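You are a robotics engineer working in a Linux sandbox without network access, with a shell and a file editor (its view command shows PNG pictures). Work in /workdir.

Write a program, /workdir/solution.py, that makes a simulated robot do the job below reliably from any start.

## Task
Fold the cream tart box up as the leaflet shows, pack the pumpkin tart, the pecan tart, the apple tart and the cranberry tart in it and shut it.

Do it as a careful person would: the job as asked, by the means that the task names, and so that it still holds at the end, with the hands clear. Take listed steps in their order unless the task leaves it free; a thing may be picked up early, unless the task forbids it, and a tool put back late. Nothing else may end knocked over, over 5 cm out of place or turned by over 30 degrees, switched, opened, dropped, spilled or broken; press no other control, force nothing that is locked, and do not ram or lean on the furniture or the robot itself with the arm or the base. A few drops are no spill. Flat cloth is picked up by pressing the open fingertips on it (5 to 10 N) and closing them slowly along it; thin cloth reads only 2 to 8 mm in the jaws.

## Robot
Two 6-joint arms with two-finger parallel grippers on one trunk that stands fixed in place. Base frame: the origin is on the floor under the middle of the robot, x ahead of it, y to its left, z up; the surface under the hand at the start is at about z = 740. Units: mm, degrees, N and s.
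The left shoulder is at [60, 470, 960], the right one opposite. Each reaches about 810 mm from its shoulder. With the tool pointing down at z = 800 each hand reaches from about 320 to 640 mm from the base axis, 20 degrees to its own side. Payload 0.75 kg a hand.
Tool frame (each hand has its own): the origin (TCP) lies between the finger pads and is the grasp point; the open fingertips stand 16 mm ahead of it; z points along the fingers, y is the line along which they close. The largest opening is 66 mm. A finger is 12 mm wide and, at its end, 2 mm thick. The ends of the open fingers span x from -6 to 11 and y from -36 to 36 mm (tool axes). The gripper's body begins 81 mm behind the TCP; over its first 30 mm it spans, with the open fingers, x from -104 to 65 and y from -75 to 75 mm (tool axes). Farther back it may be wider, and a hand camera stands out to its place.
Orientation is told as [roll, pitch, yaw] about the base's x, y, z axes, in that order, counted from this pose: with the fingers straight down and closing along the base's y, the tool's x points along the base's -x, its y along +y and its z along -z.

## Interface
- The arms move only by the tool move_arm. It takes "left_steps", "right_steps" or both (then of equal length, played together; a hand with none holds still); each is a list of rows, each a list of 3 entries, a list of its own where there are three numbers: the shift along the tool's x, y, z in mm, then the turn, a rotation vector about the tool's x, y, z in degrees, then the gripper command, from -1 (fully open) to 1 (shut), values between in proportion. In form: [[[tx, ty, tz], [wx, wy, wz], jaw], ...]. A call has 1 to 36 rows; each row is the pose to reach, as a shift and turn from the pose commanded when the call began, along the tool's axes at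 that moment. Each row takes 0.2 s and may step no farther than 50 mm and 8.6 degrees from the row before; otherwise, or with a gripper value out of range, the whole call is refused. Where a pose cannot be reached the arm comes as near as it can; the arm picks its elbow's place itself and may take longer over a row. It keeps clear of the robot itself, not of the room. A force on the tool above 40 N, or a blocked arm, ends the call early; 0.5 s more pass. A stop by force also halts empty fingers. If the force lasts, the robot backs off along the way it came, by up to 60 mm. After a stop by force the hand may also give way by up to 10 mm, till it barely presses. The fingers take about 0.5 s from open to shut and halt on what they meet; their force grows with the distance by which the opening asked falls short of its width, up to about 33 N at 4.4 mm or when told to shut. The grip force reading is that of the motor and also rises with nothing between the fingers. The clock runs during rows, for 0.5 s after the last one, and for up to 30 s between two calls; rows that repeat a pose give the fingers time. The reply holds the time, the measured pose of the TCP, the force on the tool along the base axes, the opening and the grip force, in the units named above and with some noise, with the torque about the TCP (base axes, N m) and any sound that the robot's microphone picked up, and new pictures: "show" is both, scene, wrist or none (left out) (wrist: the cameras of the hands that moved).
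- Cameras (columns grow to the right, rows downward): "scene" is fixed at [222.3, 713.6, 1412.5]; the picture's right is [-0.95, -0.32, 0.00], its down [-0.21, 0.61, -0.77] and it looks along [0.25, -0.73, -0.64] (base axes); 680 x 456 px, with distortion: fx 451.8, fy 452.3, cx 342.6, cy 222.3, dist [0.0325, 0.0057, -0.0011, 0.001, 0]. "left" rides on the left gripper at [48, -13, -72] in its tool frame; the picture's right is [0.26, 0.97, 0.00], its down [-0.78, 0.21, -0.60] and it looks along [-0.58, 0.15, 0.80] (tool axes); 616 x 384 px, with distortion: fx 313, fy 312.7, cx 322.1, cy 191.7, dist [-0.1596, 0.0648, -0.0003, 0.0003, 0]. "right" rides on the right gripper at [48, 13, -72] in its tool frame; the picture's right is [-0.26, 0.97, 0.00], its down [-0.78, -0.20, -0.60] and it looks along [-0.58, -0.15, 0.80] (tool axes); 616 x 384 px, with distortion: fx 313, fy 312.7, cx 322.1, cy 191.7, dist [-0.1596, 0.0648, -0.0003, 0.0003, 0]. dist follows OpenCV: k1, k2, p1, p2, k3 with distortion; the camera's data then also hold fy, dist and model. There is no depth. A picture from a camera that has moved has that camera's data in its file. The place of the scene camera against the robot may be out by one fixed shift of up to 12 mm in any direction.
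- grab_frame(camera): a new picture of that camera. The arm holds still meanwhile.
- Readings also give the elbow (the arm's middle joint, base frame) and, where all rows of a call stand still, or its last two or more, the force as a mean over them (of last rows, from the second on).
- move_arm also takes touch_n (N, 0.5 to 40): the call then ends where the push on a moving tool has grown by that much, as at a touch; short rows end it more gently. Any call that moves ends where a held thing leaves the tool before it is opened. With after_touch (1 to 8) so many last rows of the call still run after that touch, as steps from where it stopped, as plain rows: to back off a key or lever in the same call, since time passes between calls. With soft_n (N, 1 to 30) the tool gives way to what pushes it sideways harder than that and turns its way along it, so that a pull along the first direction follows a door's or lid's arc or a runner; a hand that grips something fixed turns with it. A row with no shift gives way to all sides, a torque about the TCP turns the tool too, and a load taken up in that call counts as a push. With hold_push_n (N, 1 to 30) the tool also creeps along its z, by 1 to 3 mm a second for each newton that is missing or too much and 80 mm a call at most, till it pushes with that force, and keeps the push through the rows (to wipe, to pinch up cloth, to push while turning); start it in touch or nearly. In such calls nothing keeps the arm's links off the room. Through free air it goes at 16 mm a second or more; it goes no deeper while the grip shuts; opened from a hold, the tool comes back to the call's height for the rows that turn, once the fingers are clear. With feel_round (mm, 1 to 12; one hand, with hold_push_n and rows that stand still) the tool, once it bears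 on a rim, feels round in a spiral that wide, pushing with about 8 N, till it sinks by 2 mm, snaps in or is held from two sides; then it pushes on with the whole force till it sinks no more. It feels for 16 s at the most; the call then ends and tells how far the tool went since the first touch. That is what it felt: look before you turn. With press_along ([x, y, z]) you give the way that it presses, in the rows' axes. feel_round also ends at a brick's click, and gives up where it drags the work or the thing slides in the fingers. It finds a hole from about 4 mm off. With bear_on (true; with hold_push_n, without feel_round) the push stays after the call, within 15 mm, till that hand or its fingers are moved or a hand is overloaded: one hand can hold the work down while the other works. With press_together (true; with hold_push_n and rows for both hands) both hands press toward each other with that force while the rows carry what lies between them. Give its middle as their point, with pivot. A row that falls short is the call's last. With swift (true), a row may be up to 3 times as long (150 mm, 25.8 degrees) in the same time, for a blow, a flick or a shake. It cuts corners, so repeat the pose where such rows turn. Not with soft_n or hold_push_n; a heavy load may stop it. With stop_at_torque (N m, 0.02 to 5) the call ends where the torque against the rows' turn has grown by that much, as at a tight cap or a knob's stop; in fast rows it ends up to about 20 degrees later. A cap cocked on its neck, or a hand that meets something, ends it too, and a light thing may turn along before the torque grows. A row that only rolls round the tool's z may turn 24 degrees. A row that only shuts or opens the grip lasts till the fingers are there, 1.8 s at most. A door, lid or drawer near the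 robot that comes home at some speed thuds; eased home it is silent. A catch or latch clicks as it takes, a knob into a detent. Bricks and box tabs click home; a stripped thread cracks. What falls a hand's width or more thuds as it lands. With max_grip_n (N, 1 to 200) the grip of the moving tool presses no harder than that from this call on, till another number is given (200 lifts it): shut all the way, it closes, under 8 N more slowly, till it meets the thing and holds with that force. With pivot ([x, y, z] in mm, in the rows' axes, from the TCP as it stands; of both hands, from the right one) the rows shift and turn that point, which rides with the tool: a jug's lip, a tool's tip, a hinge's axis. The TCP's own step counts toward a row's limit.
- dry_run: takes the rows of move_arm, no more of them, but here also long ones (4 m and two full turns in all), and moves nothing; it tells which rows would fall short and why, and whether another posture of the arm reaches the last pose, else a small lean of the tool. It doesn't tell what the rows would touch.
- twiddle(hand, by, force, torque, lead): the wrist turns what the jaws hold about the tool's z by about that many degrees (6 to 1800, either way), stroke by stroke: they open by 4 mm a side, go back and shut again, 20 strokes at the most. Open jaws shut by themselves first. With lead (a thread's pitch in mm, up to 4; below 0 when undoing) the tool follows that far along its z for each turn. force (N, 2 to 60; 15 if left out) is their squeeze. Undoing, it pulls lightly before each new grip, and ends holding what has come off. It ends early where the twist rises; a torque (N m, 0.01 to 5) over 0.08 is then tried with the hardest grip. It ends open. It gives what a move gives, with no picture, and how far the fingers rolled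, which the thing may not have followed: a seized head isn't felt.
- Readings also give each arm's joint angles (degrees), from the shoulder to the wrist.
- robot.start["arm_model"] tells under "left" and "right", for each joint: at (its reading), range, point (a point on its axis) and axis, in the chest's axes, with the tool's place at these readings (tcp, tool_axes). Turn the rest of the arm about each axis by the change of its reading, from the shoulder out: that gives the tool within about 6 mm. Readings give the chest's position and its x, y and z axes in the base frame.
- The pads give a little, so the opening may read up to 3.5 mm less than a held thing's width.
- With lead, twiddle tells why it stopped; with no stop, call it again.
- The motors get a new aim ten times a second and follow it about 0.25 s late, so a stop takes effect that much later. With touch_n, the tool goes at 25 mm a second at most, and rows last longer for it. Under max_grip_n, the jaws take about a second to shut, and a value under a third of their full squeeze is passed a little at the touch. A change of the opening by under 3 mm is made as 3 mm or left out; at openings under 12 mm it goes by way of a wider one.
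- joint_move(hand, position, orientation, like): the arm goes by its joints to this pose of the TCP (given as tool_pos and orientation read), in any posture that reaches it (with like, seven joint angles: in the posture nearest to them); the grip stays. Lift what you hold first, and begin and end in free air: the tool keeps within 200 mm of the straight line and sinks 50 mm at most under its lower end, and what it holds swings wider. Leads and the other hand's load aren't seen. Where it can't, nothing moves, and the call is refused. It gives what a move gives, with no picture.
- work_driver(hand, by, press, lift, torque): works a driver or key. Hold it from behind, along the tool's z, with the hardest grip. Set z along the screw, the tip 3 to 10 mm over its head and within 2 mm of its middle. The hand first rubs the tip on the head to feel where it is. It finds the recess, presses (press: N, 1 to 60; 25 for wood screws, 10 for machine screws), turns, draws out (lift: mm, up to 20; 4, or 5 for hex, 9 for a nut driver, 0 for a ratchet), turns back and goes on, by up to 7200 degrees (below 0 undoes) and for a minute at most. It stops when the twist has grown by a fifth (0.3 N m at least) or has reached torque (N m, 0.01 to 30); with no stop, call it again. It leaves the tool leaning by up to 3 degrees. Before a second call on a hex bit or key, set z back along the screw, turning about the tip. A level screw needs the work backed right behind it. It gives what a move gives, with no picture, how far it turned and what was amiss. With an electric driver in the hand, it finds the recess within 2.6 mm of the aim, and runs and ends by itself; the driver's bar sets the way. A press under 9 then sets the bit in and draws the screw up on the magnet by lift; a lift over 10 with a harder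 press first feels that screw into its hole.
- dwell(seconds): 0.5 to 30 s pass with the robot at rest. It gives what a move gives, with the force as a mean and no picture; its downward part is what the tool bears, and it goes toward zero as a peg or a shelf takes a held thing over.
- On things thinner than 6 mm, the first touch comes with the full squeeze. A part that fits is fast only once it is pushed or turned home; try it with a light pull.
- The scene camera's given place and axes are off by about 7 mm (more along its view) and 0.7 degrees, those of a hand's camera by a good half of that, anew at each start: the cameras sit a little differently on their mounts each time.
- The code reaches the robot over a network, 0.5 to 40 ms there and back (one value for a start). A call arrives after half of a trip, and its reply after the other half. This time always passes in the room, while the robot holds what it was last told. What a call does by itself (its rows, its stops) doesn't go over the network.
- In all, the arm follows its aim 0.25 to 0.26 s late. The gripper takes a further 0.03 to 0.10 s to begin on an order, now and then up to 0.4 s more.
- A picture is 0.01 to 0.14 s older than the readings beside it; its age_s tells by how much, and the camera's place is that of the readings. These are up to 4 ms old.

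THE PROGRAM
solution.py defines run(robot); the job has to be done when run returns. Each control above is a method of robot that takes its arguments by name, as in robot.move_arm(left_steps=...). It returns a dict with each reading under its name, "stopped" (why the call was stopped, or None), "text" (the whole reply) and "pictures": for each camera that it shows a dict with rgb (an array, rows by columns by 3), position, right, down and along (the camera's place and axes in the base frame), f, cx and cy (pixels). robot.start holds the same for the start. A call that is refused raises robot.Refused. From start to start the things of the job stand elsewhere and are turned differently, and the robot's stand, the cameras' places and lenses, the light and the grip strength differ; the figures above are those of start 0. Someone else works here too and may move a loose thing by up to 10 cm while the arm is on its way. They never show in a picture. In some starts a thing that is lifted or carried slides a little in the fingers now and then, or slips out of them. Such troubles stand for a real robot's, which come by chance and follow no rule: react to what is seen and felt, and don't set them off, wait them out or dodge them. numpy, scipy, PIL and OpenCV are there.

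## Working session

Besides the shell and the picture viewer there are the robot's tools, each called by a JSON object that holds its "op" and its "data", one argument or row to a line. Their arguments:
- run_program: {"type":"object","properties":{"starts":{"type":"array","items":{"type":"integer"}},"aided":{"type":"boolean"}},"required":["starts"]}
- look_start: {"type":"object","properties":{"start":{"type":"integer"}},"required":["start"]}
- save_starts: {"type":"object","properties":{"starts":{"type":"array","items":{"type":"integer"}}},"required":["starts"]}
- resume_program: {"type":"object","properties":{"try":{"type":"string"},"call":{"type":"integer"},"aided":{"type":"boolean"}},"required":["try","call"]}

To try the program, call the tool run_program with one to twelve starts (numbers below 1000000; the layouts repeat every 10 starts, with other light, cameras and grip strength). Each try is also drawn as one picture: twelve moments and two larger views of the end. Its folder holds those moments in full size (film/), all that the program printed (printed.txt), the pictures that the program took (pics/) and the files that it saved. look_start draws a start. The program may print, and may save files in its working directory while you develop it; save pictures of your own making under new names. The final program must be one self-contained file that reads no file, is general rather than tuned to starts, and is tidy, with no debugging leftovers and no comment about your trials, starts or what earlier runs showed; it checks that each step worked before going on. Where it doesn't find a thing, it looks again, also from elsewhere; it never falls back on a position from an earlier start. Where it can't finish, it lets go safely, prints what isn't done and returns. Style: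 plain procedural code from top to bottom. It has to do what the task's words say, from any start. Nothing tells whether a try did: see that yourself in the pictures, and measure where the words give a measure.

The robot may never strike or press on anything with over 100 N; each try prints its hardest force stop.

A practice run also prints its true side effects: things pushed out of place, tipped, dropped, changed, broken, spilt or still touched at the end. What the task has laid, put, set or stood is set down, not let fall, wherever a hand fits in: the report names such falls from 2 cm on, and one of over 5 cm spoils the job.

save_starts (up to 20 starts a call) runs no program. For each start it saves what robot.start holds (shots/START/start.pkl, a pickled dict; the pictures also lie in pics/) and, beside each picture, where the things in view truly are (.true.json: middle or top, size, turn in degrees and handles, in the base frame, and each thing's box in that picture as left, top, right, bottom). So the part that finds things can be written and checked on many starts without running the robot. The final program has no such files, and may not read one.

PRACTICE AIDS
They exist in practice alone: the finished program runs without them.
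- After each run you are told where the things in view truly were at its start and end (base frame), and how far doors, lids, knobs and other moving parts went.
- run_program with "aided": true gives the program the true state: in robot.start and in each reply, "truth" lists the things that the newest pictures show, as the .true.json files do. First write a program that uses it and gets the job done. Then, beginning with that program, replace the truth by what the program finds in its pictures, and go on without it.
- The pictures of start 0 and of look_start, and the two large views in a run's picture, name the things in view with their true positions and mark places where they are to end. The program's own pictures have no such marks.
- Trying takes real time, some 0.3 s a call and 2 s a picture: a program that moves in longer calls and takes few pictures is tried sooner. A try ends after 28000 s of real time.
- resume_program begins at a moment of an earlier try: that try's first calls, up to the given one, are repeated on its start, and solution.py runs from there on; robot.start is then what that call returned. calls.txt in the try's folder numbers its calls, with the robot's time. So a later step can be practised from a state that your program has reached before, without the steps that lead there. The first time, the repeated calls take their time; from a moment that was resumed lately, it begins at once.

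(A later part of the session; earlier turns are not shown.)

```bash
cd /workdir; sed -n 1,260p lib4.py
```

```text
from lib3 import *
import lib3, itertools
from geo import *
OTHER={'left':'right','right':'left'}
SHORT=lambda n:''.join(w[0] for w in n.split()).upper()
def start(robot,state=None,ang=None):
    init(robot,state); st.ang=dict(ang or {}); st.pose=np.array([*st.box[0][:2],st.box[1]]); st.solids=[PLATFORM]; st.tilt=0; st.things={}
    if state:
        for d in pickle.load(open(f'/workdir/runs/{state[0]}/log.pkl','rb')):
            if d['n']<=state[1]: see(d)
    else: see(robot.start)
    see()
def see(r=None):
    for t in (r or st.last).get('truth') or []:
        st.things[t['name']]=t
        if 'now' in t: st.ang[t['name'][15:]]=t['now']
        if t['name']=='cream tart box': st.pose=np.array([*t['centre'][:2],t['yaw']],float); st.tilt=t['tilt']
    st.box=(np.array([*st.pose[:2],TABLE]),st.pose[2])
def say(tag,h=None,only=None):
    see(); s=''
    if h:
        p,R=true(h); pd,Rd=st.des[h]; f=lambda v,k=0:','.join(f'{x:.{k}f}' for x in v)
        s=f"{h[0]} tip {f(inB(p+R[:,2]*16))} e {f((p+R[:,2]*16-pd-Rd[:,2]*16)@rz(st.pose[2]),1)} F {f(np.array(st.last[h+'_force'])@rz(st.pose[2]))} w{st.last[h+'_opening']:.0f}"
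    now={t['name'][15:] for t in st.last.get('truth') or []}
    print(st.ncall,f"{st.last['time_s']:.0f}s",tag,s,'|',' '.join(f"{SHORT(n)}={a:.0f}{'' if n in now else '?'}" for n,a in st.ang.items() if abs(a)>1 and (only is None or SHORT(n) in only.split())),'| %.0f,%.0f,%.0f'%tuple(st.pose),f't{st.tilt}' if st.tilt else '')
def arm_margin(h,p,R,near=None):
    q=qof(h,p,R,near)
    if q is None: return -100-reach(h,p,R)+600,None
    return min(603-reach(h,p-CAL[h][1],R),3*(np.minimum(q-LO,HI-q).min()-1),1.5*(abs(q[4])-12)),q
def judge(h,way,others=(),floor=True):
    """way: [(p,R,w,solids for fingers, solids for body)] -> least margin in mm"""
    m=30.; q=None
    for p,R,w,Sf,Sb in way:
        a,q2=arm_margin(h,p,R,q); m=min(m,a)
        if q2 is None: return m
        if q is not None and np.abs(q2-q).max()>100: return -50
        q=q2
    if m<0: return m
    for p,R,w,Sf,Sb in way:
        Pb=BODY[h]@R.T+p; Pf=fingers(w)@R.T+p
        m=min(m,Pb[:,2].min()-TABLE,gap(Pb,Sb+st.solids),gap(Pf,st.solids),2*gap(Pf,Sf),gap(np.vstack([Pb,Pf]),list(others))-8)
        if m<-5: break
    return m
def why(h,way,others):
    out={}; q=None
    for i,(p,R,w,Sf,Sb) in enumerate(way):
        q=qof(h,p,R,q); Pb=BODY[h]@R.T+p; Pf=fingers(w)@R.T+p
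        d=dict(reach=603-reach(h,p-CAL[h][1],R),table=Pb[:,2].min()-TABLE,body=gap(Pb,Sb),room=gap(np.vstack([Pb,Pf]),st.solids),finger=2*gap(Pf,Sf),other=gap(np.vstack([Pb,Pf]),list(others))-8)
        if q is not None: l=np.minimum(q-LO,HI-q); d[f'q{l.argmin()+1}']=3*(l.min()-1); d['sing']=1.5*(abs(q[4])-12)
        for k,v in d.items():
            if v<15 and v<out.get(k,(99,))[0]: out[k]=(round(v),i)
    return out
def best(options,tag=''):
    """options: iterable of (cost, label, hand, way, others)"""
    top=None
    for cost,label,h,way,others in sorted(options,key=lambda o:o[0]):
        if top and 30-cost<=top[0]: break
        m=judge(h,way,others)
        if top is None or m-cost>top[0]: top=(m-cost,m,label,h,way); top_others=others
    print('   plan',tag,top[3],tuple(x if isinstance(x,str) else round(float(x)) for x in top[2]),f'margin {top[1]:.0f}',why(*top[3:],top_others) if top[1]<15 else '')
    if top[1]<0: raise RuntimeError('no plan '+tag)
    return top[2:]
def swept(h,way): return [s for p,R,w,*_ in way+[(above(h,*x[:2]),*x[1:]) for x in (way[0],way[-1])] for s in hand_solids(h,p,R,w)]
def hinge_frame(name,ang=None):
    par,h,o,poly=PANELS[name]; R,t=fold(st.pose,ang or st.ang)[par]
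    return t+R@h,R@o,R@np.cross(o,Z),R[:,2]
def across(o,a,n,out,along,flip):
    """tool pointing along -n, closing across the hinge; body leaning outward and along the hinge; returns R and the side of the outer finger"""
    R=tool(-n,y=o*flip); R=turn(o,along)@R
    return turn(a,-out)@R
def rest_on(R,w,side,P):
    """TCP that puts the lowest corner of this fingertip at height P[2], with the tip's middle over P"""
    F=finger(w,side) if side else fingers(w); F=F[F[:,2]==16]@R.T
    mid=R@[2.5,side*w/2,16]; return np.array([P[0]-mid[0],P[1]-mid[1],P[2]-F[:,2].min()])
def touch(name,ang,flat,R,w,side,face=-1):
    """TCP with this finger against a face of the panel (-1: outer), its tip near the flat point"""
    Q,t=fold(st.pose,ang)[name]; poly=PANELS[name][3]
    F=(finger(w,side) if side else fingers(w))-[2.5,side*w/2,16]
    F=np.vstack([F,(F[1:]+F[:-1])[np.diff(F[:,2])<0]/2])
    L=F@R.T@Q+[*flat,0]; inside=((L[:,:2]>=poly.min(0)[:2]-.5)&(L[:,:2]<=poly.max(0)[:2]+.5)).all(1)
    lift=1.5-(face*L[inside,2]).min()
    return t+Q@[*flat,face*lift]-R@[2.5,side*w/2,16]
def rise(h,z=TABLE+110,back=0):
    p,R=st.des[h]; p=p-R[:,2]*back; up=max(0,z-(p+R[:,2]*16)[2])
    for k in (0,.2,.4,.7,1):
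        q=p+Z*up+k*up*unit((SH[h]-p)*[1,1,0])
        if arm_margin(h,q,R,st.qd[h])[0]>0: break
    play({h:[(p,R,None,[0,0,0]),(q,R)]},step=35)
def above(h,p,R,z=TABLE+110):
    up=max(0,z-(p+R[:,2]*16)[2])
    for k in (0,.2,.4,.7,1):
        q=p+Z*up+k*up*unit((SH[h]-p)*[1,1,0])
        if arm_margin(h,q,R)[0]>3: break
    return q
def park(h):
    s=-SG[h]; sync(h,np.array([360,s*330,960.]),tool([.3,-.2*s,-1],x=[-1,.5*s,0]))
def clear(h,p,R):
    g=OTHER[h]; q0,q1=qmeas(h),qof(h,p,R); S=hand_solids(g,*true(g),66)
    return min(gap(np.vstack([BODY[h],fingers(66)])@Rq.T+pq,S) for pq,Rq in (fk(h,q0+(q1-q0)*f+CAL[h][0]) for f in np.linspace(0,1,7)))
def enter(h,p,R,w,z=TABLE+110):
    if getattr(st,'held',None)!=OTHER[h] and min(clear(h,above(h,p,R,z),R),clear(h,p,R))<30: park(OTHER[h])
    sync(h,above(h,p,R,z),R)
    play({h:[(None,None,jaw_of(w)),(p+Z*15,R)]},step=35)
def plan_hold(h,way_of_other,spots,skip=()):
    T=fold(st.pose,st.ang); S=panel_solids(T,('floor',)+tuple(skip)); others=swept(OTHER[h],way_of_other); opts=[]
    for k,(u,v) in enumerate(spots):
        P=B(u,v,3); az0=np.degrees(np.arctan2(*(SH[h]-P)[1::-1]))
        for daz in (0,-25,25,-50,50):
            for lean in (10,20,30,38,45):
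                for roll in (0,-40,40,90,-90):
                    d=rz(az0+daz)[:,0]; z=-Z*cs(lean)[0]-d*cs(lean)[1]; R=tool(z,x=d)@rz(roll)
                    opts.append((2*k+abs(daz)/25+lean/10+abs(roll)/40,(u,v,daz,lean,roll),h,[(rest_on(R,0,0,P),R,0,S,S)],others))
    return best(opts,'hold')[2][0][:2]
def hold(h,p,R,N=25):
    enter(h,p,R,0); play({h:[(p+2*Z,R),(p,R,None,-N*Z)]},step=8,hold=1,fstep=7); st.held=h
def let_go(h):
    if getattr(st,'held',None)==h: st.held=None
    play({h:[(None,None,None,[0,0,0])]},fstep=13) if st.force[h].any() else 0
    rise(h,TABLE+120)
def pick(name,width,spots,hands=HANDS,top=32,tilt=2.7,N=10,gap0=63):
    c,o,a,n=hinge_frame(name); opts=[]
    S=panel_solids(fold(st.pose,st.ang)); Sf=panel_solids(fold(st.pose,st.ang),[k for k in PANELS if abs(fold(st.pose,st.ang)[k][0][2,2])>.97])
    for h,(k,s),along,flip in itertools.product(hands,enumerate(spots),(0,-10,10,-20,20,-30,30),(1,-1)):
        P=c+a*s+o*(width-62)+Z*1.5; way=[]
        for out,w in ((tilt,66),(tilt,60),(tilt-top/2,58),(tilt-top,56)):
            R=across(o,a,n,out,along,flip); way.append((rest_on(R,w,-flip,P),R,w,Sf,S))
        opts.append((2*k+abs(along)/3,(s,along,flip),h,way,()))
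    label,h,way=best(opts,'pick '+name)
    s,along,flip=label
    def I(out,w,j=None,F=None,z=0): R=across(o,a,n,out,along,flip); return rest_on(R,w,-flip,c+a*s+o*(width-gap0+(66-w)/2)+Z*(1.5+z)),R,j,F
    tq=lambda:np.dot(st.last[h+'_wrist_torque'],a)
    def T(t): say(t+' tq %.2f tilt %.1f ff %.0f'%(tq(),np.degrees(np.arcsin(-flip*true(h)[1][2,1])),st.last[h+'_finger_force']),h)
    out=3.2; enter(h,*I(out,66)[:2],66,TABLE+60); play({h:[I(out,66,z=3)]},step=8); play({h:[I(out,66,None,-26*Z)]},hold=1); T('pressed')
    while tq()>-.25 and out>0: out-=.3+max(tq(),0)*.8; play({h:[I(out,66)]})
    T(f'sweep {out:.1f}')
    play({h:[I(out,66,1)]},max_grip_n=N); T('grip'); w=st.last[h+'_opening']
    play({h:[I(-13,w)]},turn=3,hold=2); T('turn')
    play({h:[I(-8,w),I(-3,66,-1),I(out,66)]},turn=3); T('back')
    play({h:[I(out,66,1)]},max_grip_n=N); T('grip'); w=st.last[h+'_opening']
    play({h:[I(-top,w)]},turn=4,hold=4); T('turn')
    play({h:[I(-top+8,w)]},turn=4); play({h:[(None,None,jaw_of(min(66,w+8)),[0,0,0])]},max_grip_n=200,fstep=13); let_go(h); say('picked')
    return h
def plan_side(name,top,hands=HANDS):
    c,o,a,n=hinge_frame(name); sg=PANELS[name][2][0]; opts=[]
    fam=[k for k in PANELS if k==name or PANELS[k][0]==name]
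    for h,v,out,along,flip in itertools.product(hands,(-40,40),(30,25),(0,-12,12,-24,24,-36,36),(1,-1)):
        R=across(o,a,n,out,along,flip); way=[]
        for th,r in ((0,60),(0,45),(22,42),(35,39),(50,37),(65,36),(80,36),(95,36),(110,36),(122,36),(top,36)):
            ang={**st.ang,name:max(th,st.ang[name])}; T=fold(st.pose,ang)
            p=touch(name,ang,(sg*(81.5+r),v),R,66,flip) if th else rest_on(R,66,flip,B(sg*(81.5+r),v,.5))
            Sf=panel_solids(T,fam+['floor','front wall','back wall']); way.append((p,R,66,Sf,panel_solids(T),T[name][0][:,2]*min(6.5,th/8)))
        opts.append((abs(along)/6+(30-out),(v,out,along,flip),h,[w[:5] for w in way],()))
        st.extra[(h,v,out,along,flip)]=way
    label,h,way=best(opts,'fold '+name)
    return h,label,st.extra[(h,*label)]
st.extra={}
def fold_side(name,top=132,hands=HANDS):
    see(); h,label,way=plan_side(name,top,hands); g=OTHER[h]; sg=PANELS[name][2][0]; v=-np.sign(label[0])
    fly(h,*way[0][:2]); hold(g,*plan_hold(g,way,[(sg*25,v*35),(sg*10,v*45),(-sg*10,v*50),(-sg*30,v*50)])); say('hold',g)
    h,label,way=plan_side(name,top,[h])
    enter(h,*way[0][:3]); play({h:[w[:2] for w in way[:2]]},step=6,hold=1); say('under',h)
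    play({h:[(*w[:2],None,w[5]) for w in way[2:]]},step=8,hold=2); say('over',h)
    dwell(8); say('held',h)
    play({h:[(*w[:2],None,w[5]*.3) for w in way[-2:3:-1]]},step=14); rise(h); say('rest',h)
    return g
def plan_ear(name,top,hands=HANDS):
    side,hp,o,_=PANELS[name]; opts=[]; a0=st.ang.get(name,0); c,out,a,n=hinge_frame(side); away=D(o); sg=np.sign(hp[0])
    for h,lean,tilt,yaw,flip in itertools.product(hands,(28,20,12,4,36,42),(8,0,-8,-16),(0,20),(1,-1)):
        R=turn(np.cross(Z,away),lean)@rz(yaw*sg*o[1])@across(out,a,n,tilt,0,flip); way=[]
        for th in [a0-18]+list(np.linspace(a0+5,top,9)):
            ang={**st.ang,name:th}
            if 0<th<110: ang[side]=max(ang[side],82)
            T=fold(st.pose,ang); p=touch(name,ang,(sg*103,o[1]*(78+46)),R,66,flip)
            way.append((p,R,66,panel_solids(T,[name,'floor','front wall','back wall']),panel_solids(T),T[name][0][:,2]*np.clip(th/35,0,2.5)))
        opts.append((abs(lean-28)/4+(8-tilt)/2+yaw/20,(lean,tilt,yaw,flip),h,[w[:5] for w in way],())); st.extra[(h,lean,tilt,yaw,flip)]=way
    label,h,way=best(opts,'fold '+name)
    return h,st.extra[(h,*label)]
def do_ear(h,way,wait=3):
    enter(h,*way[0][:3]); play({h:[way[0][:2]]+[(*w[:2],None,w[5]) for w in way[1:4]]},step=10); say('early',h)
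    play({h:[(*w[:2],None,w[5]) for w in way[4:]]},step=10,hold=2); say('over',h)
    dwell(wait); play({h:[(*w[:2],None,w[5]*0) for w in way[-2:4:-1]]},step=14); rise(h); say('rest',h)
def carry(name,goal,hands=HANDS,spots=(0,-40,40),depth=28):
    """grip a raised wall and move the box to the goal pose"""
    see(); par,hp,o,poly=PANELS[name]; here=st.pose.copy(); opts=[]
    for h,(k,s),along,flip in itertools.product(hands,enumerate(spots),(0,-12,12,-24,24,-36,36),(1,-1)):
        way=[]
        for f in (0,.5,1):
            T=fold(here+f*(np.array(goal)-here),st.ang); Q,t=T[name]
            R=turn(Q[:,2],along)@tool(-Q@o,y=flip*Q[:,2]); P=t+Q@(hp+o*(51-depth)+np.cross(o,Z)*s)
            way.append((P-R@[2.5,0,16],R,30 if f==0 else 3,panel_solids(T,[k for k in PANELS if k==name or PANELS[k][0]==name]),panel_solids(T)))
        opts.append((k+abs(along)/6,(s,along,flip),h,way,()))
    label,h,way=best(opts,'carry')
    p,R=way[0][:2]; enter(h,p-R[:,2]*25,R,30); play({h:[(p,R)]},step=12); play({h:[(None,None,1)]},hold=1); say('gripped',h)
    play({h:[w[:2] for w in way[1:]]},step=10,turn=3,hold=2); say('moved',h)
    play({h:[(None,None,jaw_of(30))]},hold=1); rise(h,back=30); say('left')
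    return h
FRONT=('front wall','wall top','inner wall')
def plan_raise(hands=HANDS):
    c,o,a,n=hinge_frame('front wall'); opts=[]; w=30; a0=np.array([st.ang[k] for k in FRONT])
    for h,u,out,along,flip in itertools.product(hands,(0,),(30,25),(0,-12,12,-24,24),(1,-1)):
        R=across(o,a,n,out,along,flip); way=[]
        for th,r,f in ((None,62,0),(None,44,0),((8,10,5),42,1),((22,15,10),40,2),((42,20,15),38,3),((64,22,18),36,3),((82,25,20),36,4),((88,35,25),36,4),((89,42,28),36,5),((89,48,30),36,5)):
            ang={**st.ang,**dict(zip(FRONT,a0 if th is None else np.maximum(th,a0)))}; T=fold(st.pose,ang)
            p=touch('inner wall',ang,(u,-138.7-r),R,w,flip) if th else rest_on(R,w,flip,B(u,-138.7-r,.5))
            way.append((p,R,w,panel_solids(T,FRONT+('floor','left front ear','right front ear')),panel_solids(T),T['inner wall'][0][:,2]*f))
        opts.append((abs(along)/6+(30-out),(u,out,along,flip),h,[x[:5] for x in way],())); st.extra[(h,u,out,along,flip)]=way
    label,h,way=best(opts,'raise front')
    return h,st.extra[(h,*label)]
def raise_front(h,way):
    only='FW WT IW LS RS LFE RFE'
    enter(h,*way[0][:3]); play({h:[w[:2] for w in way[:2]]},step=6,hold=1); say('under',h,only)
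    for k in (slice(2,4),slice(4,7),slice(7,9),slice(9,10)): play({h:[(*w[:2],None,w[5]) for w in way[k]]},step=8); say('raise',h,only)
    dwell(3); play({h:[(*w[:2],None,w[5]*0) for w in way[-2:4:-1]]},step=14); rise(h,TABLE+130); say('rest',h,only)
def plan_roll(hands=HANDS):
    c,o,a,n=hinge_frame('front wall'); opts=[]; a0=np.array([st.ang[k] for k in FRONT])
    for h,out,along,flip in itertools.product(hands,(20,10,30),(0,-12,12,-24,24,-34,34),(1,-1)):
        way=[]; a1=np.array([84,38,16.])
        for th,k,f in [(a0-[12,5,5],1,0),(a0,1,0),((a0+a1)/2,1,1.5),(a1,1,2.5),((84,46,26),1,3),((84,54,36),.8,4),((85,60,46),.6,4.5),((86,66,56),.4,5),((87,72,66),.2,5),((88,78,74),0,5),((89,84,82),0,5)]:
            R=across(o,a,n,out*k,along,flip); ang={**st.ang,**dict(zip(FRONT,th))}; T=fold(st.pose,ang)
            Q,t=T['inner wall']; tip=t+Q@[0,-138.7-35,-1.5]; back=np.dot(tip-c,-o)+1.5; roll=th[1]+th[2]
            w=66 if roll<80 else back/cs(out*k)[0]+(14 if roll<115 else 10 if roll<130 else 6 if roll<145 else 3)
            p=touch('inner wall',ang,(0,-138.7-35),R,w,-flip)
            way.append((p,R,w,panel_solids(T,FRONT+('floor','left front ear','right front ear')),panel_solids(T),(Q[:,2]*f if roll<115 else -Z*4*np.sin(np.radians(roll))-o*2)))
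        opts.append((abs(along)/6+abs(20-out)/5,(out,along,flip),h,[x[:5] for x in way],())); st.extra[(h,out,along,flip)]=way
    label,h,way=best(opts,'roll front')
    return h,st.extra[(h,*label)]
def roll_front(h,way):
    only='FW WT IW LS RS LFE RFE'
    enter(h,*way[0][:3],TABLE+130); play({h:[way[0][:2]]})
    for k in [slice(1,4)]+[slice(i,i+1) for i in range(4,11)]: play({h:[(*w[:2],jaw_of(w[2]),w[5]) for w in way[k]]},step=6,turn=3); say('roll',h,only)
    r=play({h:[(None,None,1)]},hold=2,show='both'); say('squeeze',h,only)
    play({h:[(None,None,jaw_of(35),[0,0,0])]},hold=2); say('open',h,only); rise(h,back=40); say('rest',h)

ROLL=[(-42,80,25,None,0,0),(0,82,25,None,1.5,0),(20,78,25,None,2.5,-1),(29,71,25,-16,2,-3),(31,64,25,-8,0,-4),(28,57,25,-5,-1,-4),(26,48,22,-5,-1,-4),(23,38,16,-4.5,-1,-3),(17,30,8,-4,0,-2),(11,24,2,-3,0,-1)]
def plan_roll(hands=HANDS):
    c,o,a,n=hinge_frame('front wall'); opts=[]; S=panel_solids(fold(st.pose,{**st.ang,'front wall':88,'wall top':45,'inner wall':45})); Sf=panel_solids(fold(st.pose,st.ang),FRONT+('floor','left front ear','right front ear'))
    for h,k,along,flip in itertools.product(hands,(1,.8),(0,-12,12,-24,24,-34,34),(1,-1)):
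        way=[]
        for v,z,lean,ov,fv,fz in ROLL:
            R=across(o,a,n,lean*k,along,flip); w=66 if ov is None else (v-ov)/abs(R[:,1]@o)
            way.append((c-o*v+Z*(z-1.5)-R@[2.5,-flip*w/2,16],R,w,Sf,S,-o*fv+Z*fz))
        opts.append((abs(along)/6+(1-k)*40,(k*25,along,flip),h,[x[:5] for x in way],())); st.extra[(h,k*25,along,flip)]=way
    label,h,way=best(opts,'roll front')
    return h,st.extra[(h,*label)]
def roll_front(h,way):
    only='FW WT IW LS RS LFE RFE'
    enter(h,*way[0][:3],TABLE+130); play({h:[way[0][:2]]})
    for k in [slice(1,4)]+[slice(i,i+1) for i in range(4,len(way))]: play({h:[(*w[:2],jaw_of(w[2]),w[5]) for w in way[k]]},step=6,turn=3); say('roll',h,only)
    r=play({h:[(None,None,1)]},hold=2,show='both'); say('squeeze',h,only)
    play({h:[(None,None,jaw_of(35),[0,0,0])]},hold=2); say('open',h,only); rise(h,back=40); say('rest',h)
def plan_roll(hands=HANDS,r=43):
    c,o,a,n=hinge_frame('front wall'); opts=[]; a0=np.array([st.ang[k] for k in FRONT]); e=np.array([0,a0[1],a0[2]])
    for h,k,along,flip in itertools.product(hands,(1,.7),(0,-12,12,-24,24,-34,34),(1,-1)):
        way=[]
        for th,out,ov,fv,fz,dr in [(a0-[12,3,3],20,None,0,0,0),(a0,20,None,0,0,0),(e+[75,2,1],20,None,1,-.5,0),(e+[87,5,2],20,None,1.5,-1,0),((89,46,16),20,None,1.5,-2,0),((88,51,24),20,None,.5,-3,1),((85,54,32),20,-14,0,-3,1),((83,57,42),20,-11,-.5,-3,2),((83,60,54),20,-9,-1,-3,3),((85,66,64),15,-6,-1,-3,6),((87,74,72),8,-4,-1,-2,9),((89,82,80),2,-3,-1,-1,11)]:
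            R=across(o,a,n,out*k,along,flip); ang={**st.ang,**dict(zip(FRONT,th))}; T=fold(st.pose,ang)
            Q,t=T['inner wall']; tip=t+Q@[0,-138.7-r+dr,-1.5]; w=66 if ov is None else min(66,(np.dot(c-tip,o)-ov)/abs(R[:,1]@o))
            p=touch('inner wall',ang,(0,-138.7-r+dr),R,w,-flip)
            way.append((p,R,w,panel_solids(T,FRONT+('floor','left front ear','right front ear')),panel_solids(T),-o*fv+Z*fz))
        opts.append((abs(along)/6+(1-k)*20,(k*20,along,flip),h,[x[:5] for x in way],())); st.extra[(h,k*20,along,flip)]=way
```

```bash
cd /workdir; sed -n 261,520p lib4.py
```

```text
    label,h,way=best(opts,'roll front')
    return h,st.extra[(h,*label)]
def plan_side(name,top,hands=HANDS):
    c,o,a,n=hinge_frame(name); sg=PANELS[name][2][0]; opts=[]; a0=st.ang[name]
    fam=[k for k in PANELS if k==name or PANELS[k][0]==name]
    steps=[(0,60),(0,45),(22,42),(35,40),(50,39),(65,38)] if a0<40 else [(a0-16,38),(a0-4,38)]
    steps+=[(th,38) for th in (80,95,110,122,134,143,151) if th<top]+[(top,38)]
    for h,v,out,along,flip in itertools.product(hands,(-40,40),(30,25,20) if top>100 else (20,10,0,-10,-20),(0,-12,12,-24,24,-36,36),(1,-1)):
        if (v>0)!=(h=='left'): continue
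        R=across(o,a,n,out,along,flip); way=[]
        for th,r in steps:
            ang={**st.ang,name:max(th,a0) if a0<40 else th}; T=fold(st.pose,ang)
            p=touch(name,ang,(sg*(81.5+r),v),R,66,flip) if th else rest_on(R,66,flip,B(sg*(81.5+r),v,.5))
            Sf=panel_solids(T,fam+['floor','front wall','back wall']); way.append((p,R,66,Sf,panel_solids(T),T[name][0][:,2]*np.interp(th,[0,50,135,143,151,160],[0,5,6.5,10,16,20])*(th>a0)))
        opts.append((abs(along)/6+(30-out)*(1 if top>100 else .1),(v,out,along,flip),h,[w[:5] for w in way],()))
        st.extra[(h,v,out,along,flip)]=way
    label,h,way=best(opts,'fold '+name)
    return h,label,st.extra[(h,*label)]
def fold_side(name,top=132,hands=HANDS,wait=8):
    see(); h,label,way=plan_side(name,top,hands); g=OTHER[h]; sg=PANELS[name][2][0]; v=-np.sign(label[0])
    fly(h,*way[0][:2]); hold(g,*plan_hold(g,way,[(sg*10,v*45),(-sg*10,v*50),(-sg*30,v*50),(0,v*65)])); say('hold',g)
    h,label,way=plan_side(name,top,[h])
    enter(h,*way[0][:3]); play({h:[w[:2] for w in way[:2]]},step=6,hold=1); say('under',h)
    play({h:[(*w[:2],None,w[5]) for w in way[2:]]},step=8,hold=2); say('over',h)
    dwell(wait); say('held',h)
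    play({h:[(*w[:2],None,w[5]*.3) for w in way[-2:-9:-1]]},step=14,fstep=8); rise(h); say('rest',h)
    return g
def fly(h,p,R,z=TABLE+110):
    free=getattr(st,'held',None)!=OTHER[h]
    if free and min(clear(h,above(h,p,R,z),R),clear(h,p,R))<30: park(OTHER[h])
    try: sync(h,above(h,p,R,z),R)
    except st.robot.Refused:
        st.ncall+=0; print('  !! refused',h)
        if free: park(OTHER[h])
        park(h); sync(h,above(h,p,R,z),R)
def enter(h,p,R,w,z=TABLE+110):
    fly(h,p,R,z); play({h:[(None,None,jaw_of(w)),(p+Z*15,R)]},step=35)
def nudge(name,hands):
    see(); h,label,way=plan_side(name,91,hands); way=[way[0],way[-1]]
    enter(h,*way[0][:3]); play({h:[way[0][:2],way[1][:2]]},step=6,hold=1); say('in',h); play({h:[way[0][:2]]}); rise(h); say('nudged')
LID=('back wall','lid','lid flap'); WINGS=('left lid wing','right lid wing')
def plan_lift(hands=HANDS):
    c,o,a,n=hinge_frame('lid flap'); opts=[]; w=30; a0=np.array([st.ang.get(k,0) for k in LID])
    for h,out,along,flip in itertools.product(hands,(30,25),(0,-12,12,-24,24,-36,36),(1,-1)):
        way=[]
        for th,r,k in ((None,56,1),(None,38,1),((4,0,0),35,1),((12,0,0),33,1),((25,2,0),31,1),((40,5,0),30,1),((55,10,0),30,1),((70,18,0),30,1),((82,28,0),30,1),((90,38,0),30,1)):
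            R=across(o,a,n,out*k,along,flip); ang={**st.ang,**dict(zip(LID,a0 if th is None else np.maximum(th,a0)))}; T=fold(st.pose,ang)
            p=touch('lid flap',ang,(0,286+r),R,w,flip) if th else rest_on(R,w,flip,B(0,286+r,.5))
            way.append((p,R,w,panel_solids(T,LID+WINGS),panel_solids(T)))
        opts.append((abs(along)/6+(30-out),(out,along,flip),h,way,()))
    return best(opts,'lift lid')[1:]
def lift_lid(h,way):
    only='BW L LF LBE RBE'
    enter(h,*way[0][:3]); play({h:[w[:2] for w in way[:2]]},step=6,hold=1); say('under',h,only)
    for k in (slice(2,5),slice(5,7),slice(7,8),slice(8,9),slice(9,10)): play({h:[w[:2] for w in way[k]]},step=14); say('raise',h,only)
    dwell(3); play({h:[w[:2] for w in way[-2:4:-1]]},step=25); p,R=st.des[h]; play({h:[(p-R[:,2]*40,R)]}); say('rest',h,only); grab('scene'); say('')
def carry_front(goal,h='right',depth=30):
    see(); here=st.pose.copy(); opts=[]
    for (k,s),along,flip in itertools.product(enumerate((0,-25,25)),(0,-12,12,-24,24,-36,36),(1,-1)):
        way=[]
        for f in (0,.5,1):
            T=fold(here+f*(np.array(goal)-here),st.ang); Q,t=T['floor']
            R=turn(Q[:,1],along)@tool(-Z,y=flip*Q[:,1]); P=t+Q@[s,-78.5,51-depth]
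            way.append((P-R@[2.5,0,16],R,30 if f==0 else 9,panel_solids(T,FRONT+('left front ear','right front ear')),panel_solids(T)))
        opts.append((k+abs(along)/6,(s,along,flip),h,way,()))
    label,h,way=best(opts,'carry')
    p,R=way[0][:2]; enter(h,p-R[:,2]*25,R,30); play({h:[(p,R)]},step=12); play({h:[(None,None,1)]},hold=1); say('gripped',h)
    play({h:[w[:2] for w in way[1:]]},step=10,turn=3,hold=2); play({h:[(None,None,None,-12*Z)]}); say('moved',h); st.held=h
def clamp_way(name,states,flat,z,flip,skip):
    """poses of a hand that holds a panel by its faces while the hinges go through the states"""
    way=[]; R0_=tool(z,y=flip*Z)
    for k,s in enumerate([states[0]]+states):
        T=fold(st.pose,{**st.ang,**s}); Q,t=T[name]; R=Q@R0_
        way.append((t+Q@[*flat,0]-R@[2.5,0,16+(38 if k==0 else 0)],R,30 if k<2 else 3,panel_solids(T,skip),panel_solids(T)))
    return way
def plan_wing(name,top,h='left'):
    sg=PANELS[name][2][0]; opts=[]
    for psi,flip in itertools.product((0,10,20,30),(1,-1)):
        opts.append((psi/3,(psi,flip),h,clamp_way(name,[{name:a} for a in np.linspace(st.ang.get(name,0),top,8)],(sg*(77.7+30),249),[-sg*cs(psi)[1],-cs(psi)[0],0],flip,(name,'lid flap','lid')),()))
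    return best(opts,'fold '+name)[1:]
def plan_flap(top,h='left'):
    opts=[]; a0=np.array([st.ang[k] for k in LID])
    for psi,flip,bw in itertools.product((0,15,-15,30,-30,45,-45),(1,-1),(40,25,10)):
        opts.append((abs(psi)/5+(40-bw)/5,(psi,flip,bw),h,clamp_way('lid flap',[dict(zip(LID,a0+f*([bw,10,top]-a0))) for f in np.linspace(0,1,8)],(0,286+20),[cs(psi)[1],-cs(psi)[0],0],flip,('lid flap',)),()))
    return best(opts,'fold flap')[1:]
def clamp_fold(h,way,wait=3):
    only='BW L LF LLW RLW'
    sync(h,way[0][0]-way[0][1][:,2]*15,way[0][1]); play({h:[(None,None,jaw_of(30)),way[0][:2],way[1][:2]]},step=14); play({h:[(None,None,1)]},hold=1); say('clamped',h,only)
    play({h:[w[:2] for w in way[2:6]]},step=12,turn=7); say('half',h,only); play({h:[w[:2] for w in way[6:]]},step=12,turn=7,hold=1); say('over',h,only)
    dwell(wait); play({h:[w[:2] for w in way[-2:4:-1]]},step=14,turn=8); play({h:[(None,None,jaw_of(25))]}); p,R=st.des[h]; play({h:[(p-R[:,2]*50,R)]}); say('rest',h,only)
def plan_lift(hands=HANDS):
    c,o,a,n=hinge_frame('lid flap'); opts=[]; w=40; a0=np.array([st.ang.get(k,0) for k in LID])
    for h,out,along,flip in itertools.product(hands,(45,38),(0,-12,12,-24,24,-36,36),(1,-1)):
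        way=[]
        for th,r,k in ((None,56,1),(None,33,1),((4,0,0),26,1),((12,1,0),22,1),((25,4,0),20,1),((40,7,0),20,1),((55,12,0),22,1),((70,18,0),24,.9),((82,26,0),24,.8),((90,34,0),24,.8)):
            R=across(o,a,n,out*k,along,flip); ang={**st.ang,**dict(zip(LID,a0 if th is None else np.maximum(th,a0)))}; T=fold(st.pose,ang)
            p=touch('lid flap',ang,(0,286+r),R,w,flip) if th else rest_on(R,w,flip,B(0,286+r,.5))
            way.append((p,R,w,panel_solids(T,LID+WINGS),panel_solids(T)))
        opts.append((abs(along)/6+(45-out),(out,along,flip),h,way,()))
    return best(opts,'lift lid')[1:]
def plan_ear(name,top,hands=HANDS):
    side,hp,o,_=PANELS[name]; opts=[]; a0=st.ang.get(name,0); c,out,a,n=hinge_frame(side); away=D(o); sg=np.sign(hp[0])
    for h,lean,tilt,yaw,flip,w in itertools.product(hands,(28,20,12,4,36),(8,0,-8,-16),(0,20),(1,-1),(34,)):
        R=turn(np.cross(Z,away),lean)@rz(yaw*sg*o[1])@across(out,a,n,tilt,0,flip); way=[]
        for th in [a0-18]+list(np.linspace(a0+5,top,9)):
            ang={**st.ang,name:th}
            if 0<th<110: ang[side]=max(ang[side],82)
            T=fold(st.pose,ang); p=touch(name,ang,(sg*103,o[1]*(78+46)),R,w,flip)
            way.append((p,R,w,panel_solids(T,[name,'floor','front wall','back wall']),panel_solids(T),T[name][0][:,2]*np.clip(th/35,0,2.5)))
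        opts.append((abs(lean-28)/4+(8-tilt)/2+yaw/20,(lean,tilt,yaw,flip),h,[w[:5] for w in way],())); st.extra[(h,lean,tilt,yaw,flip)]=way
    label,h,way=best(opts,'fold '+name)
    return h,st.extra[(h,*label)]
def do_ear(h,way,wait=3):
    enter(h,*way[0][:3]); play({h:[way[0][:2]]+[(*w[:2],None,w[5]) for w in way[1:]]},step=10,hold=2); say('over',h)
    dwell(wait); play({h:[(*w[:2],None,w[5]*0) for w in way[-2:4:-1]]},step=14); rise(h); say('rest',h)
def plan_wing(name,top,h='left',psis=(32,38,26),r=33,v=254):
    sg=PANELS[name][2][0]; opts=[]
    for (k,psi),flip in itertools.product(enumerate(psis),(1,-1)):
        opts.append((k*3,(psi,flip),h,clamp_way(name,[{name:a} for a in np.linspace(st.ang.get(name,0),top,9)],(sg*(77.7+r),v),[-sg*cs(psi)[1],-cs(psi)[0],0],flip,(name,'lid flap','lid')),()))
        opts[-1]=opts[-1][:3]+([w[:4]+(w[3]+panel_solids(fold(st.pose,st.ang),[k for k in PANELS if k!='lid']),) for w in opts[-1][3]],())
    return best(opts,'fold '+name)[1:]
def clamp_fold(h,way,wait=3):
    only='BW L LF LLW RLW'
    sync(h,way[0][0]-way[0][1][:,2]*15,way[0][1]); play({h:[(None,None,jaw_of(30)),way[0][:2],way[1][:2]]},step=14); play({h:[(None,None,1)]},hold=1); say('clamped',h,only)
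    play({h:[w[:2] for w in way[2:-2]]},step=12,turn=6.5); say('half',h,only); play({h:[way[-2][:2]]},step=12,turn=6.5); say('more',h,only); play({h:[way[-1][:2]]},step=12,turn=6.5,hold=1); say('over',h,only)
    dwell(wait); play({h:[w[:2] for w in way[-2:5:-1]]},step=14,turn=6.5); play({h:[(None,None,jaw_of(25))]}); p,R=st.des[h]; play({h:[(p-R[:,2]*50,R)]}); say('rest',h,only)
def on_face(name,ang,v,off=0,u=0):
    Q,t=fold(st.pose,ang)[name]; return t+Q@[u,v,-1.5-off]
def straddle(wall,Pa,Pb,along,flip):
    c,o,a,n=hinge_frame(wall); R=across(o,a,n,np.degrees(np.arctan2((Pa-Pb)@n,(Pb-Pa)@o)),along,flip)
    return (Pa+Pb)/2-R@[2.5,0,16],R,np.linalg.norm(Pa-Pb)
def plan_shut():
    c,o,a,n=hinge_frame('back wall'); a0=np.array([st.ang[k] for k in LID[:2]]); opts=[]; h='left'; skip=LID+WINGS
    A=lambda bw,l,lf=None:{**st.ang,'back wall':bw,'lid':l,'lid flap':lf or st.ang['lid flap']}
    for along,flip in itertools.product((0,-12,12,-24,24),(1,-1)):
        way=[]; R=across(o,a,n,66,along,flip)
        for th,s,w in ((a0-[4,2],175,20),(a0-[4,2],130,20),(np.maximum(a0,(35,12)),130,20),(np.maximum(a0,(55,14)),130,30),((72,18),115,54),((84,22),80,54),((88,26),50,54)):
            ang=A(*th); T=fold(st.pose,ang); p=touch('lid',ang,(0,134+min(s,130)),R,w,-flip)+T['lid'][0][:,1]*max(0,s-130)
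            way.append((p,R,w,panel_solids(T,skip),panel_solids(T)))
        for l in (32,42,52,60,66):
            ang=A(90,l); T=fold(st.pose,ang)
            way.append(straddle('back wall',on_face('lid',ang,134+42),on_face('back wall',ang,134-15,4),along,flip)+(panel_solids(T,skip),panel_solids(T)))
        opts.append((abs(along)/6,(along,flip),h,way,()))
    rear=best(opts,'shut rear')[2]
    c,o,a,n=hinge_frame('front wall'); opts=[]; h='right'; skip=FRONT+('lid','lid flap'); lf=st.ang['lid flap']
    for along,flip in itertools.product((0,-12,12,-24,24),(1,-1)):
        R=across(o,a,n,45,along,flip); T=fold(st.pose,A(90,62)); S=(panel_solids(T,FRONT),panel_solids(T))
        p=touch('front wall',st.ang,(0,-81.5-40),R,0,0); way=[(p+o*15,R,0,*S),(p,R,0,*S)]
        for l,f,off in ((64,lf,14),(66,lf,0),(68,90,0),(70,103,0),(75,100,0),(79,96,0)):
            ang=A(90,l,f); T=fold(st.pose,ang); r={75:28,79:20}.get(l,32)
            way.append(straddle('front wall',on_face('lid',ang,286-22,off),on_face('lid flap',ang,286+r,off),along,flip)+(panel_solids(T,skip),panel_solids(T)))
        R=across(o,a,n,25,along,flip)
        for l in (66,80,85,90):
            ang=A(90,l); T=fold(st.pose,ang); way.append((touch('lid',ang,(0,286-14),R,0,0),R,0,panel_solids(T,skip),panel_solids(T)))
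        opts.append((abs(along)/6,(along,flip),h,way,()))
    return rear,best(opts,'shut front')[2]
def J(way): return [(p,R,jaw_of(w)) for p,R,w,*_ in way]
def shut(rear,front):
    only='BW L LF LLW RLW LBE RBE'
    enter('right',*front[0][:3]); play({'right':J(front[:2])},step=8); say('stop','right',only); st.held='right'
    sync('left',rear[0][0]+Z*60+D(0,20,0),rear[0][1]); play({'left':[(None,None,jaw_of(20))]}); play({'left':J(rear[:3])},step=20); say('behind','left',only)
    for k in (slice(3,5),slice(5,7),slice(7,8),slice(8,9),slice(9,10),slice(10,11),slice(11,12)): play({'left':J(rear[k])},step=10,turn=4); say('lid','left',only)
    grab('scene')
    play({'right':J([front[0]])+[(front[2][0]+D(0,-15,0),front[2][1],jaw_of(front[2][2]))]+J(front[2:4])},step=10); say('corner','right',only)
    mid=lambda a,b:lerp(J([a])[0]+(0,),J([b])[0]+(0,),.5)[:3]
    for f in J(front[4:8]): play({'right':[f]},step=5,turn=3); say('flap','right',only)
    grab('scene')
    p,R=st.des['right']; play({'right':[(p-R[:,2]*30,R)]+J(front[8:10])},step=15); say('top','right',only)
    play({'right':J(front[10:11])},step=5); say('down','right',only)
    play({'right':J(front[11:12])},step=4); say('down','right',only)
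    play({'right':[(None,None,None,-10*Z)]},hold=2); say('press','right',only); grab('scene')
    p,R=st.des['left']; play({'left':[(p-R[:,2]*60,R)]}); say('left off','right',only)
    let_go('right'); say('rest'); dwell(10); say('rest'); grab('scene')
TARTS=('pumpkin','pecan','apple','cranberry')
def tart_gap(P,c,r=26,hh=10):
    d=np.column_stack([np.hypot(*(P[:,:2]-c[:2]).T)-r,np.abs(P[:,2]-c[2])-hh])
    return (np.linalg.norm(np.maximum(d,0),axis=1)+np.minimum(d.max(1),0)).min()
def disc_solids(c): return [solid(rz(a),np.array(c,float),(-24,-11,-10),(24,11,10)) for a in (0,45,90,135)]
def tart_pose(c,az,lean,low=1):
    R=rz(az)@ry(-lean)@R0; return np.asarray(c,float)+Z*low-R@[2.5,0,11],R
def plan_tart(c,others,slots,placed,h='right'):
    S=panel_solids(fold(st.pose,st.ang)); Sp=S+[s for k in placed for s in disc_solids(k)]; So=[s for k in others for s in disc_solids(k)]; top=None
    for lean in (0,-10,10,-20,20,-28,28,-35,35):
        def opts(cs_,Sx,w):
            for k,cc in enumerate(cs_):
                for az in range(-180,180,10):
                    p,R=tart_pose(cc,az,lean); yield (k*.01+abs(qof(h,p,R)[5])/40 if qof(h,p,R) is not None else 99,(k,az,lean),h,[(p,R,w,Sx,Sx),(p+Z*30,R,w,Sx,Sx),(p+Z*70,R,w,Sx,Sx)],())
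        try: a=best(opts([c],So,66),'take'); b=best(opts(slots[:1],Sp,58),'put')
        except RuntimeError: continue
        if min(judge(h,a[2]),judge(h,b[2]))>2: return a[2],b[2]
    raise RuntimeError('no plan')
def pack(h='right',N=4):
    see(); C=[np.array(st.things[n+' tart']['centre'],float) for n in TARTS]; placed=[]
    for i,(u,v) in enumerate(((28.5,29.5),(-28.5,29.5),(28.5,-27),(-28.5,-27))):
        see(); c=B(u,v,13); a,b=plan_tart(C[i],C[i+1:],[c],placed)
        enter(h,*a[0][:3],TABLE+90); play({h:[a[0][:2]]},step=8); r=play({h:[(None,None,1)]},max_grip_n=N,hold=1); print('grip',r[h+'_opening'],r[h+'_finger_force'])
        w=r[h+'_opening']; play({h:[a[2][:2]]},step=15); r=play({h:[b[2][:2]]},step=25,turn=7); print('carried',r[h+'_opening'],r[h+'_finger_force'])
        play({h:[b[1][:2],(b[0][0]-Z*.5,b[0][1])]},step=8,hold=1); say('down',h,''); print([t for t in st.last['truth'] if t['name']==TARTS[i]+' tart'])
        r=play({h:[(None,None,jaw_of(58))]},hold=2); print('open',r[h+'_opening']); play({h:[b[2][:2]]},step=12,show='wrist'); placed.append(c); see(); t=st.things[TARTS[i]+' tart']; print(inB(t['centre']),t['tilt'])
def tuck(along=0,flip=-1):
    only='BW L LF LLW RLW LBE RBE'; h='right'; lf=70
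    A=lambda l,f:{**st.ang,'back wall':88,'lid':l,'lid flap':f}
    def W(l,f,r,off=0,top=0,s=28): 
        p,R,w=straddle('front wall',on_face('lid',A(l,f),286-s,top),on_face('lid flap',A(l,f),286+r,off),along,flip); return p,R,jaw_of(min(w,66))
    c,o,a,n=hinge_frame('front wall'); R1=across(o,a,n,25,along,flip)
    way=[W(54,lf,32,14,8),W(62,lf,32,14),W(70,lf,32,10),W(70,lf,32),W(71,90,32),W(72,104,32),W(77,100,28),W(81,96,20)]
    top=[(touch('lid',A(l,90),(0,286-16),R1,0,0),R1,1) for l in (66,80,85,91)]
    p,R=st.des['left']; play({'left':[(p+D(0,9,-2),R)]},step=4,hold=1); say('backed','left',only)
    p1,R=st.des[h]; play({h:[(p1+o*15,R),(p1+o*40+Z*40,R),(way[0][0]+o*20,*way[0][1:]),way[0]]},step=15); say('corner',h,only)
    for f in way[1:3]: play({h:[f]},step=8,turn=3); say('down',h,only)
    play({'left':[(p+D(0,2,4),st.des['left'][1])]},step=4,hold=1); say('rear','left',only)
    for f in way[3:]: play({h:[f]},step=5,turn=3); say('flap',h,only)
    grab('scene')
    p,R=st.des[h]; play({h:[(p-R[:,2]*30,R)]+top[:2]},step=15); say('top',h,only)
    for f in top[2:]: play({h:[f]},step=4); say('down',h,only)
    play({h:[(None,None,None,-10*Z)]},hold=2); say('press',h,only); grab('scene')
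    p,R=st.des['left']; play({'left':[(p-R[:,2]*60+Z*40,R)]}); say('left off',h,only)
    let_go(h); say('rest'); dwell(10); say('rest'); park('left'); grab('scene')
def plan_shut():
    c,o,a,n=hinge_frame('back wall'); a0=np.array([st.ang[k] for k in LID[:2]]); opts=[]; h='left'; skip=LID+WINGS; lf=st.ang['lid flap']
    A=lambda bw,l,f=None:{**st.ang,'back wall':bw,'lid':l,'lid flap':f or lf}
    for along,flip in itertools.product((0,-12,12,-24,24),(1,-1)):
        way=[]; m=lambda t:np.maximum(a0,t)
        for th,s,out in ((a0-[4,2],175,66),(a0-[4,2],130,66),(m((35,12)),130,66),(m((55,16)),130,66),(m((72,21)),110,66),(m((84,24)),80,66),((89,28),58,62),((90,38),58,55),((90,48),60,48),((90,57),66,42),((90,63),80,38),((89,68),92,35)):
            R=across(o,a,n,out,along,flip); ang=A(*th); T=fold(st.pose,ang); p=touch('lid',ang,(0,134+min(s,130)),R,0,0)+T['lid'][0][:,1]*max(0,s-130)
            way.append((p,R,0,panel_solids(T,skip),panel_solids(T)))
        p=touch('back wall',A(89,70),(0,81.5+36),R,0,0)
        way+=[(q,R,0,*way[-1][3:]) for q in (way[-1][0]+Z*12+o*20,p+o*18+Z*45,p+o*12,p)]
        opts.append((abs(along)/6,(along,flip),h,way,()))
    rear=best(opts,'shut rear')[2]
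    c,o,a,n=hinge_frame('front wall'); opts=[]; h='right'; skip=FRONT+('lid','lid flap')
    for along,flip in itertools.product((0,-12,12,-24,24),(1,-1)):
        R=across(o,a,n,45,along,flip); T=fold(st.pose,A(90,62)); S=(panel_solids(T,FRONT),panel_solids(T))
        p=touch('front wall',st.ang,(0,-81.5-38),R,0,0); way=[(q,R,0,*S) for q in (p+o*15,p,p+o*35,p+o*35+Z*70)]
        for l,f,r,off,top in ((60,lf,32,10,12),(70,lf,32,10,0),(70,lf,32,0,0),(71,90,32,0,0),(72,103,32,0,0),(77,100,28,0,0),(81,95,20,0,0)):
            ang=A(88,l,f); T=fold(st.pose,ang)
            way.append(straddle('front wall',on_face('lid',ang,286-24,top),on_face('lid flap',ang,286+r,off),along,flip)+(panel_solids(T,skip),panel_solids(T)))
        R=across(o,a,n,15,along,flip)
        for l in (81,86,90):
            ang=A(90,l,90); T=fold(st.pose,ang); way.append((touch('lid',ang,(0,286-24),R,52,-flip),R,52,panel_solids(T,skip),panel_solids(T)))
        opts.append((abs(along)/6,(along,flip),h,way,()))
    return rear,best(opts,'shut front')[2]
def shut(rear,front):
    only='BW L LF LLW RLW LBE RBE'; L,Rt='left','right'; rear,front=J(rear),J(front)
    enter(Rt,*front[0][:2],0); play({Rt:front[:2]},step=8); say('stop',Rt,only); st.held=Rt
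    sync(L,rear[0][0]+Z*60+D(0,20,0),rear[0][1]); play({L:[(None,None,1)]}); play({L:rear[:3]},step=20)
    for k in (slice(3,7),slice(7,9),slice(9,10),slice(10,12)): play({L:rear[k]},step=10,turn=4); say('lid',L,only)
    play({Rt:front[2:3]},step=6); say('stop off',L,only)
    play({Rt:front[3:5]},step=15); say('above',Rt,only); play({Rt:front[5:6]},step=6); say('on',Rt,only)
    play({L:rear[12:]},step=12); say('behind',L,only)
    for f in front[6:11]: play({Rt:[f]},step=5,turn=3); say('flap',Rt,only)
    grab('scene')
    for f in front[11:]: play({Rt:[f]},step=4,turn=4); say('down',Rt,only)
    play({Rt:[(None,None,None,-10*Z)]},hold=2); say('press',Rt,only); grab('scene')
    p,R=st.des[L]; play({L:[(p+D(0,60,0),R),(p+D(0,150,60),R)]}); say('left off',Rt,only)
    play({Rt:[(None,None,None,0*Z)]}); p,R=st.des[Rt]; play({Rt:[(p+Z*20,R)]},step=4); say('lifted',Rt,only); dwell(10); say('rest'); grab('scene')
```

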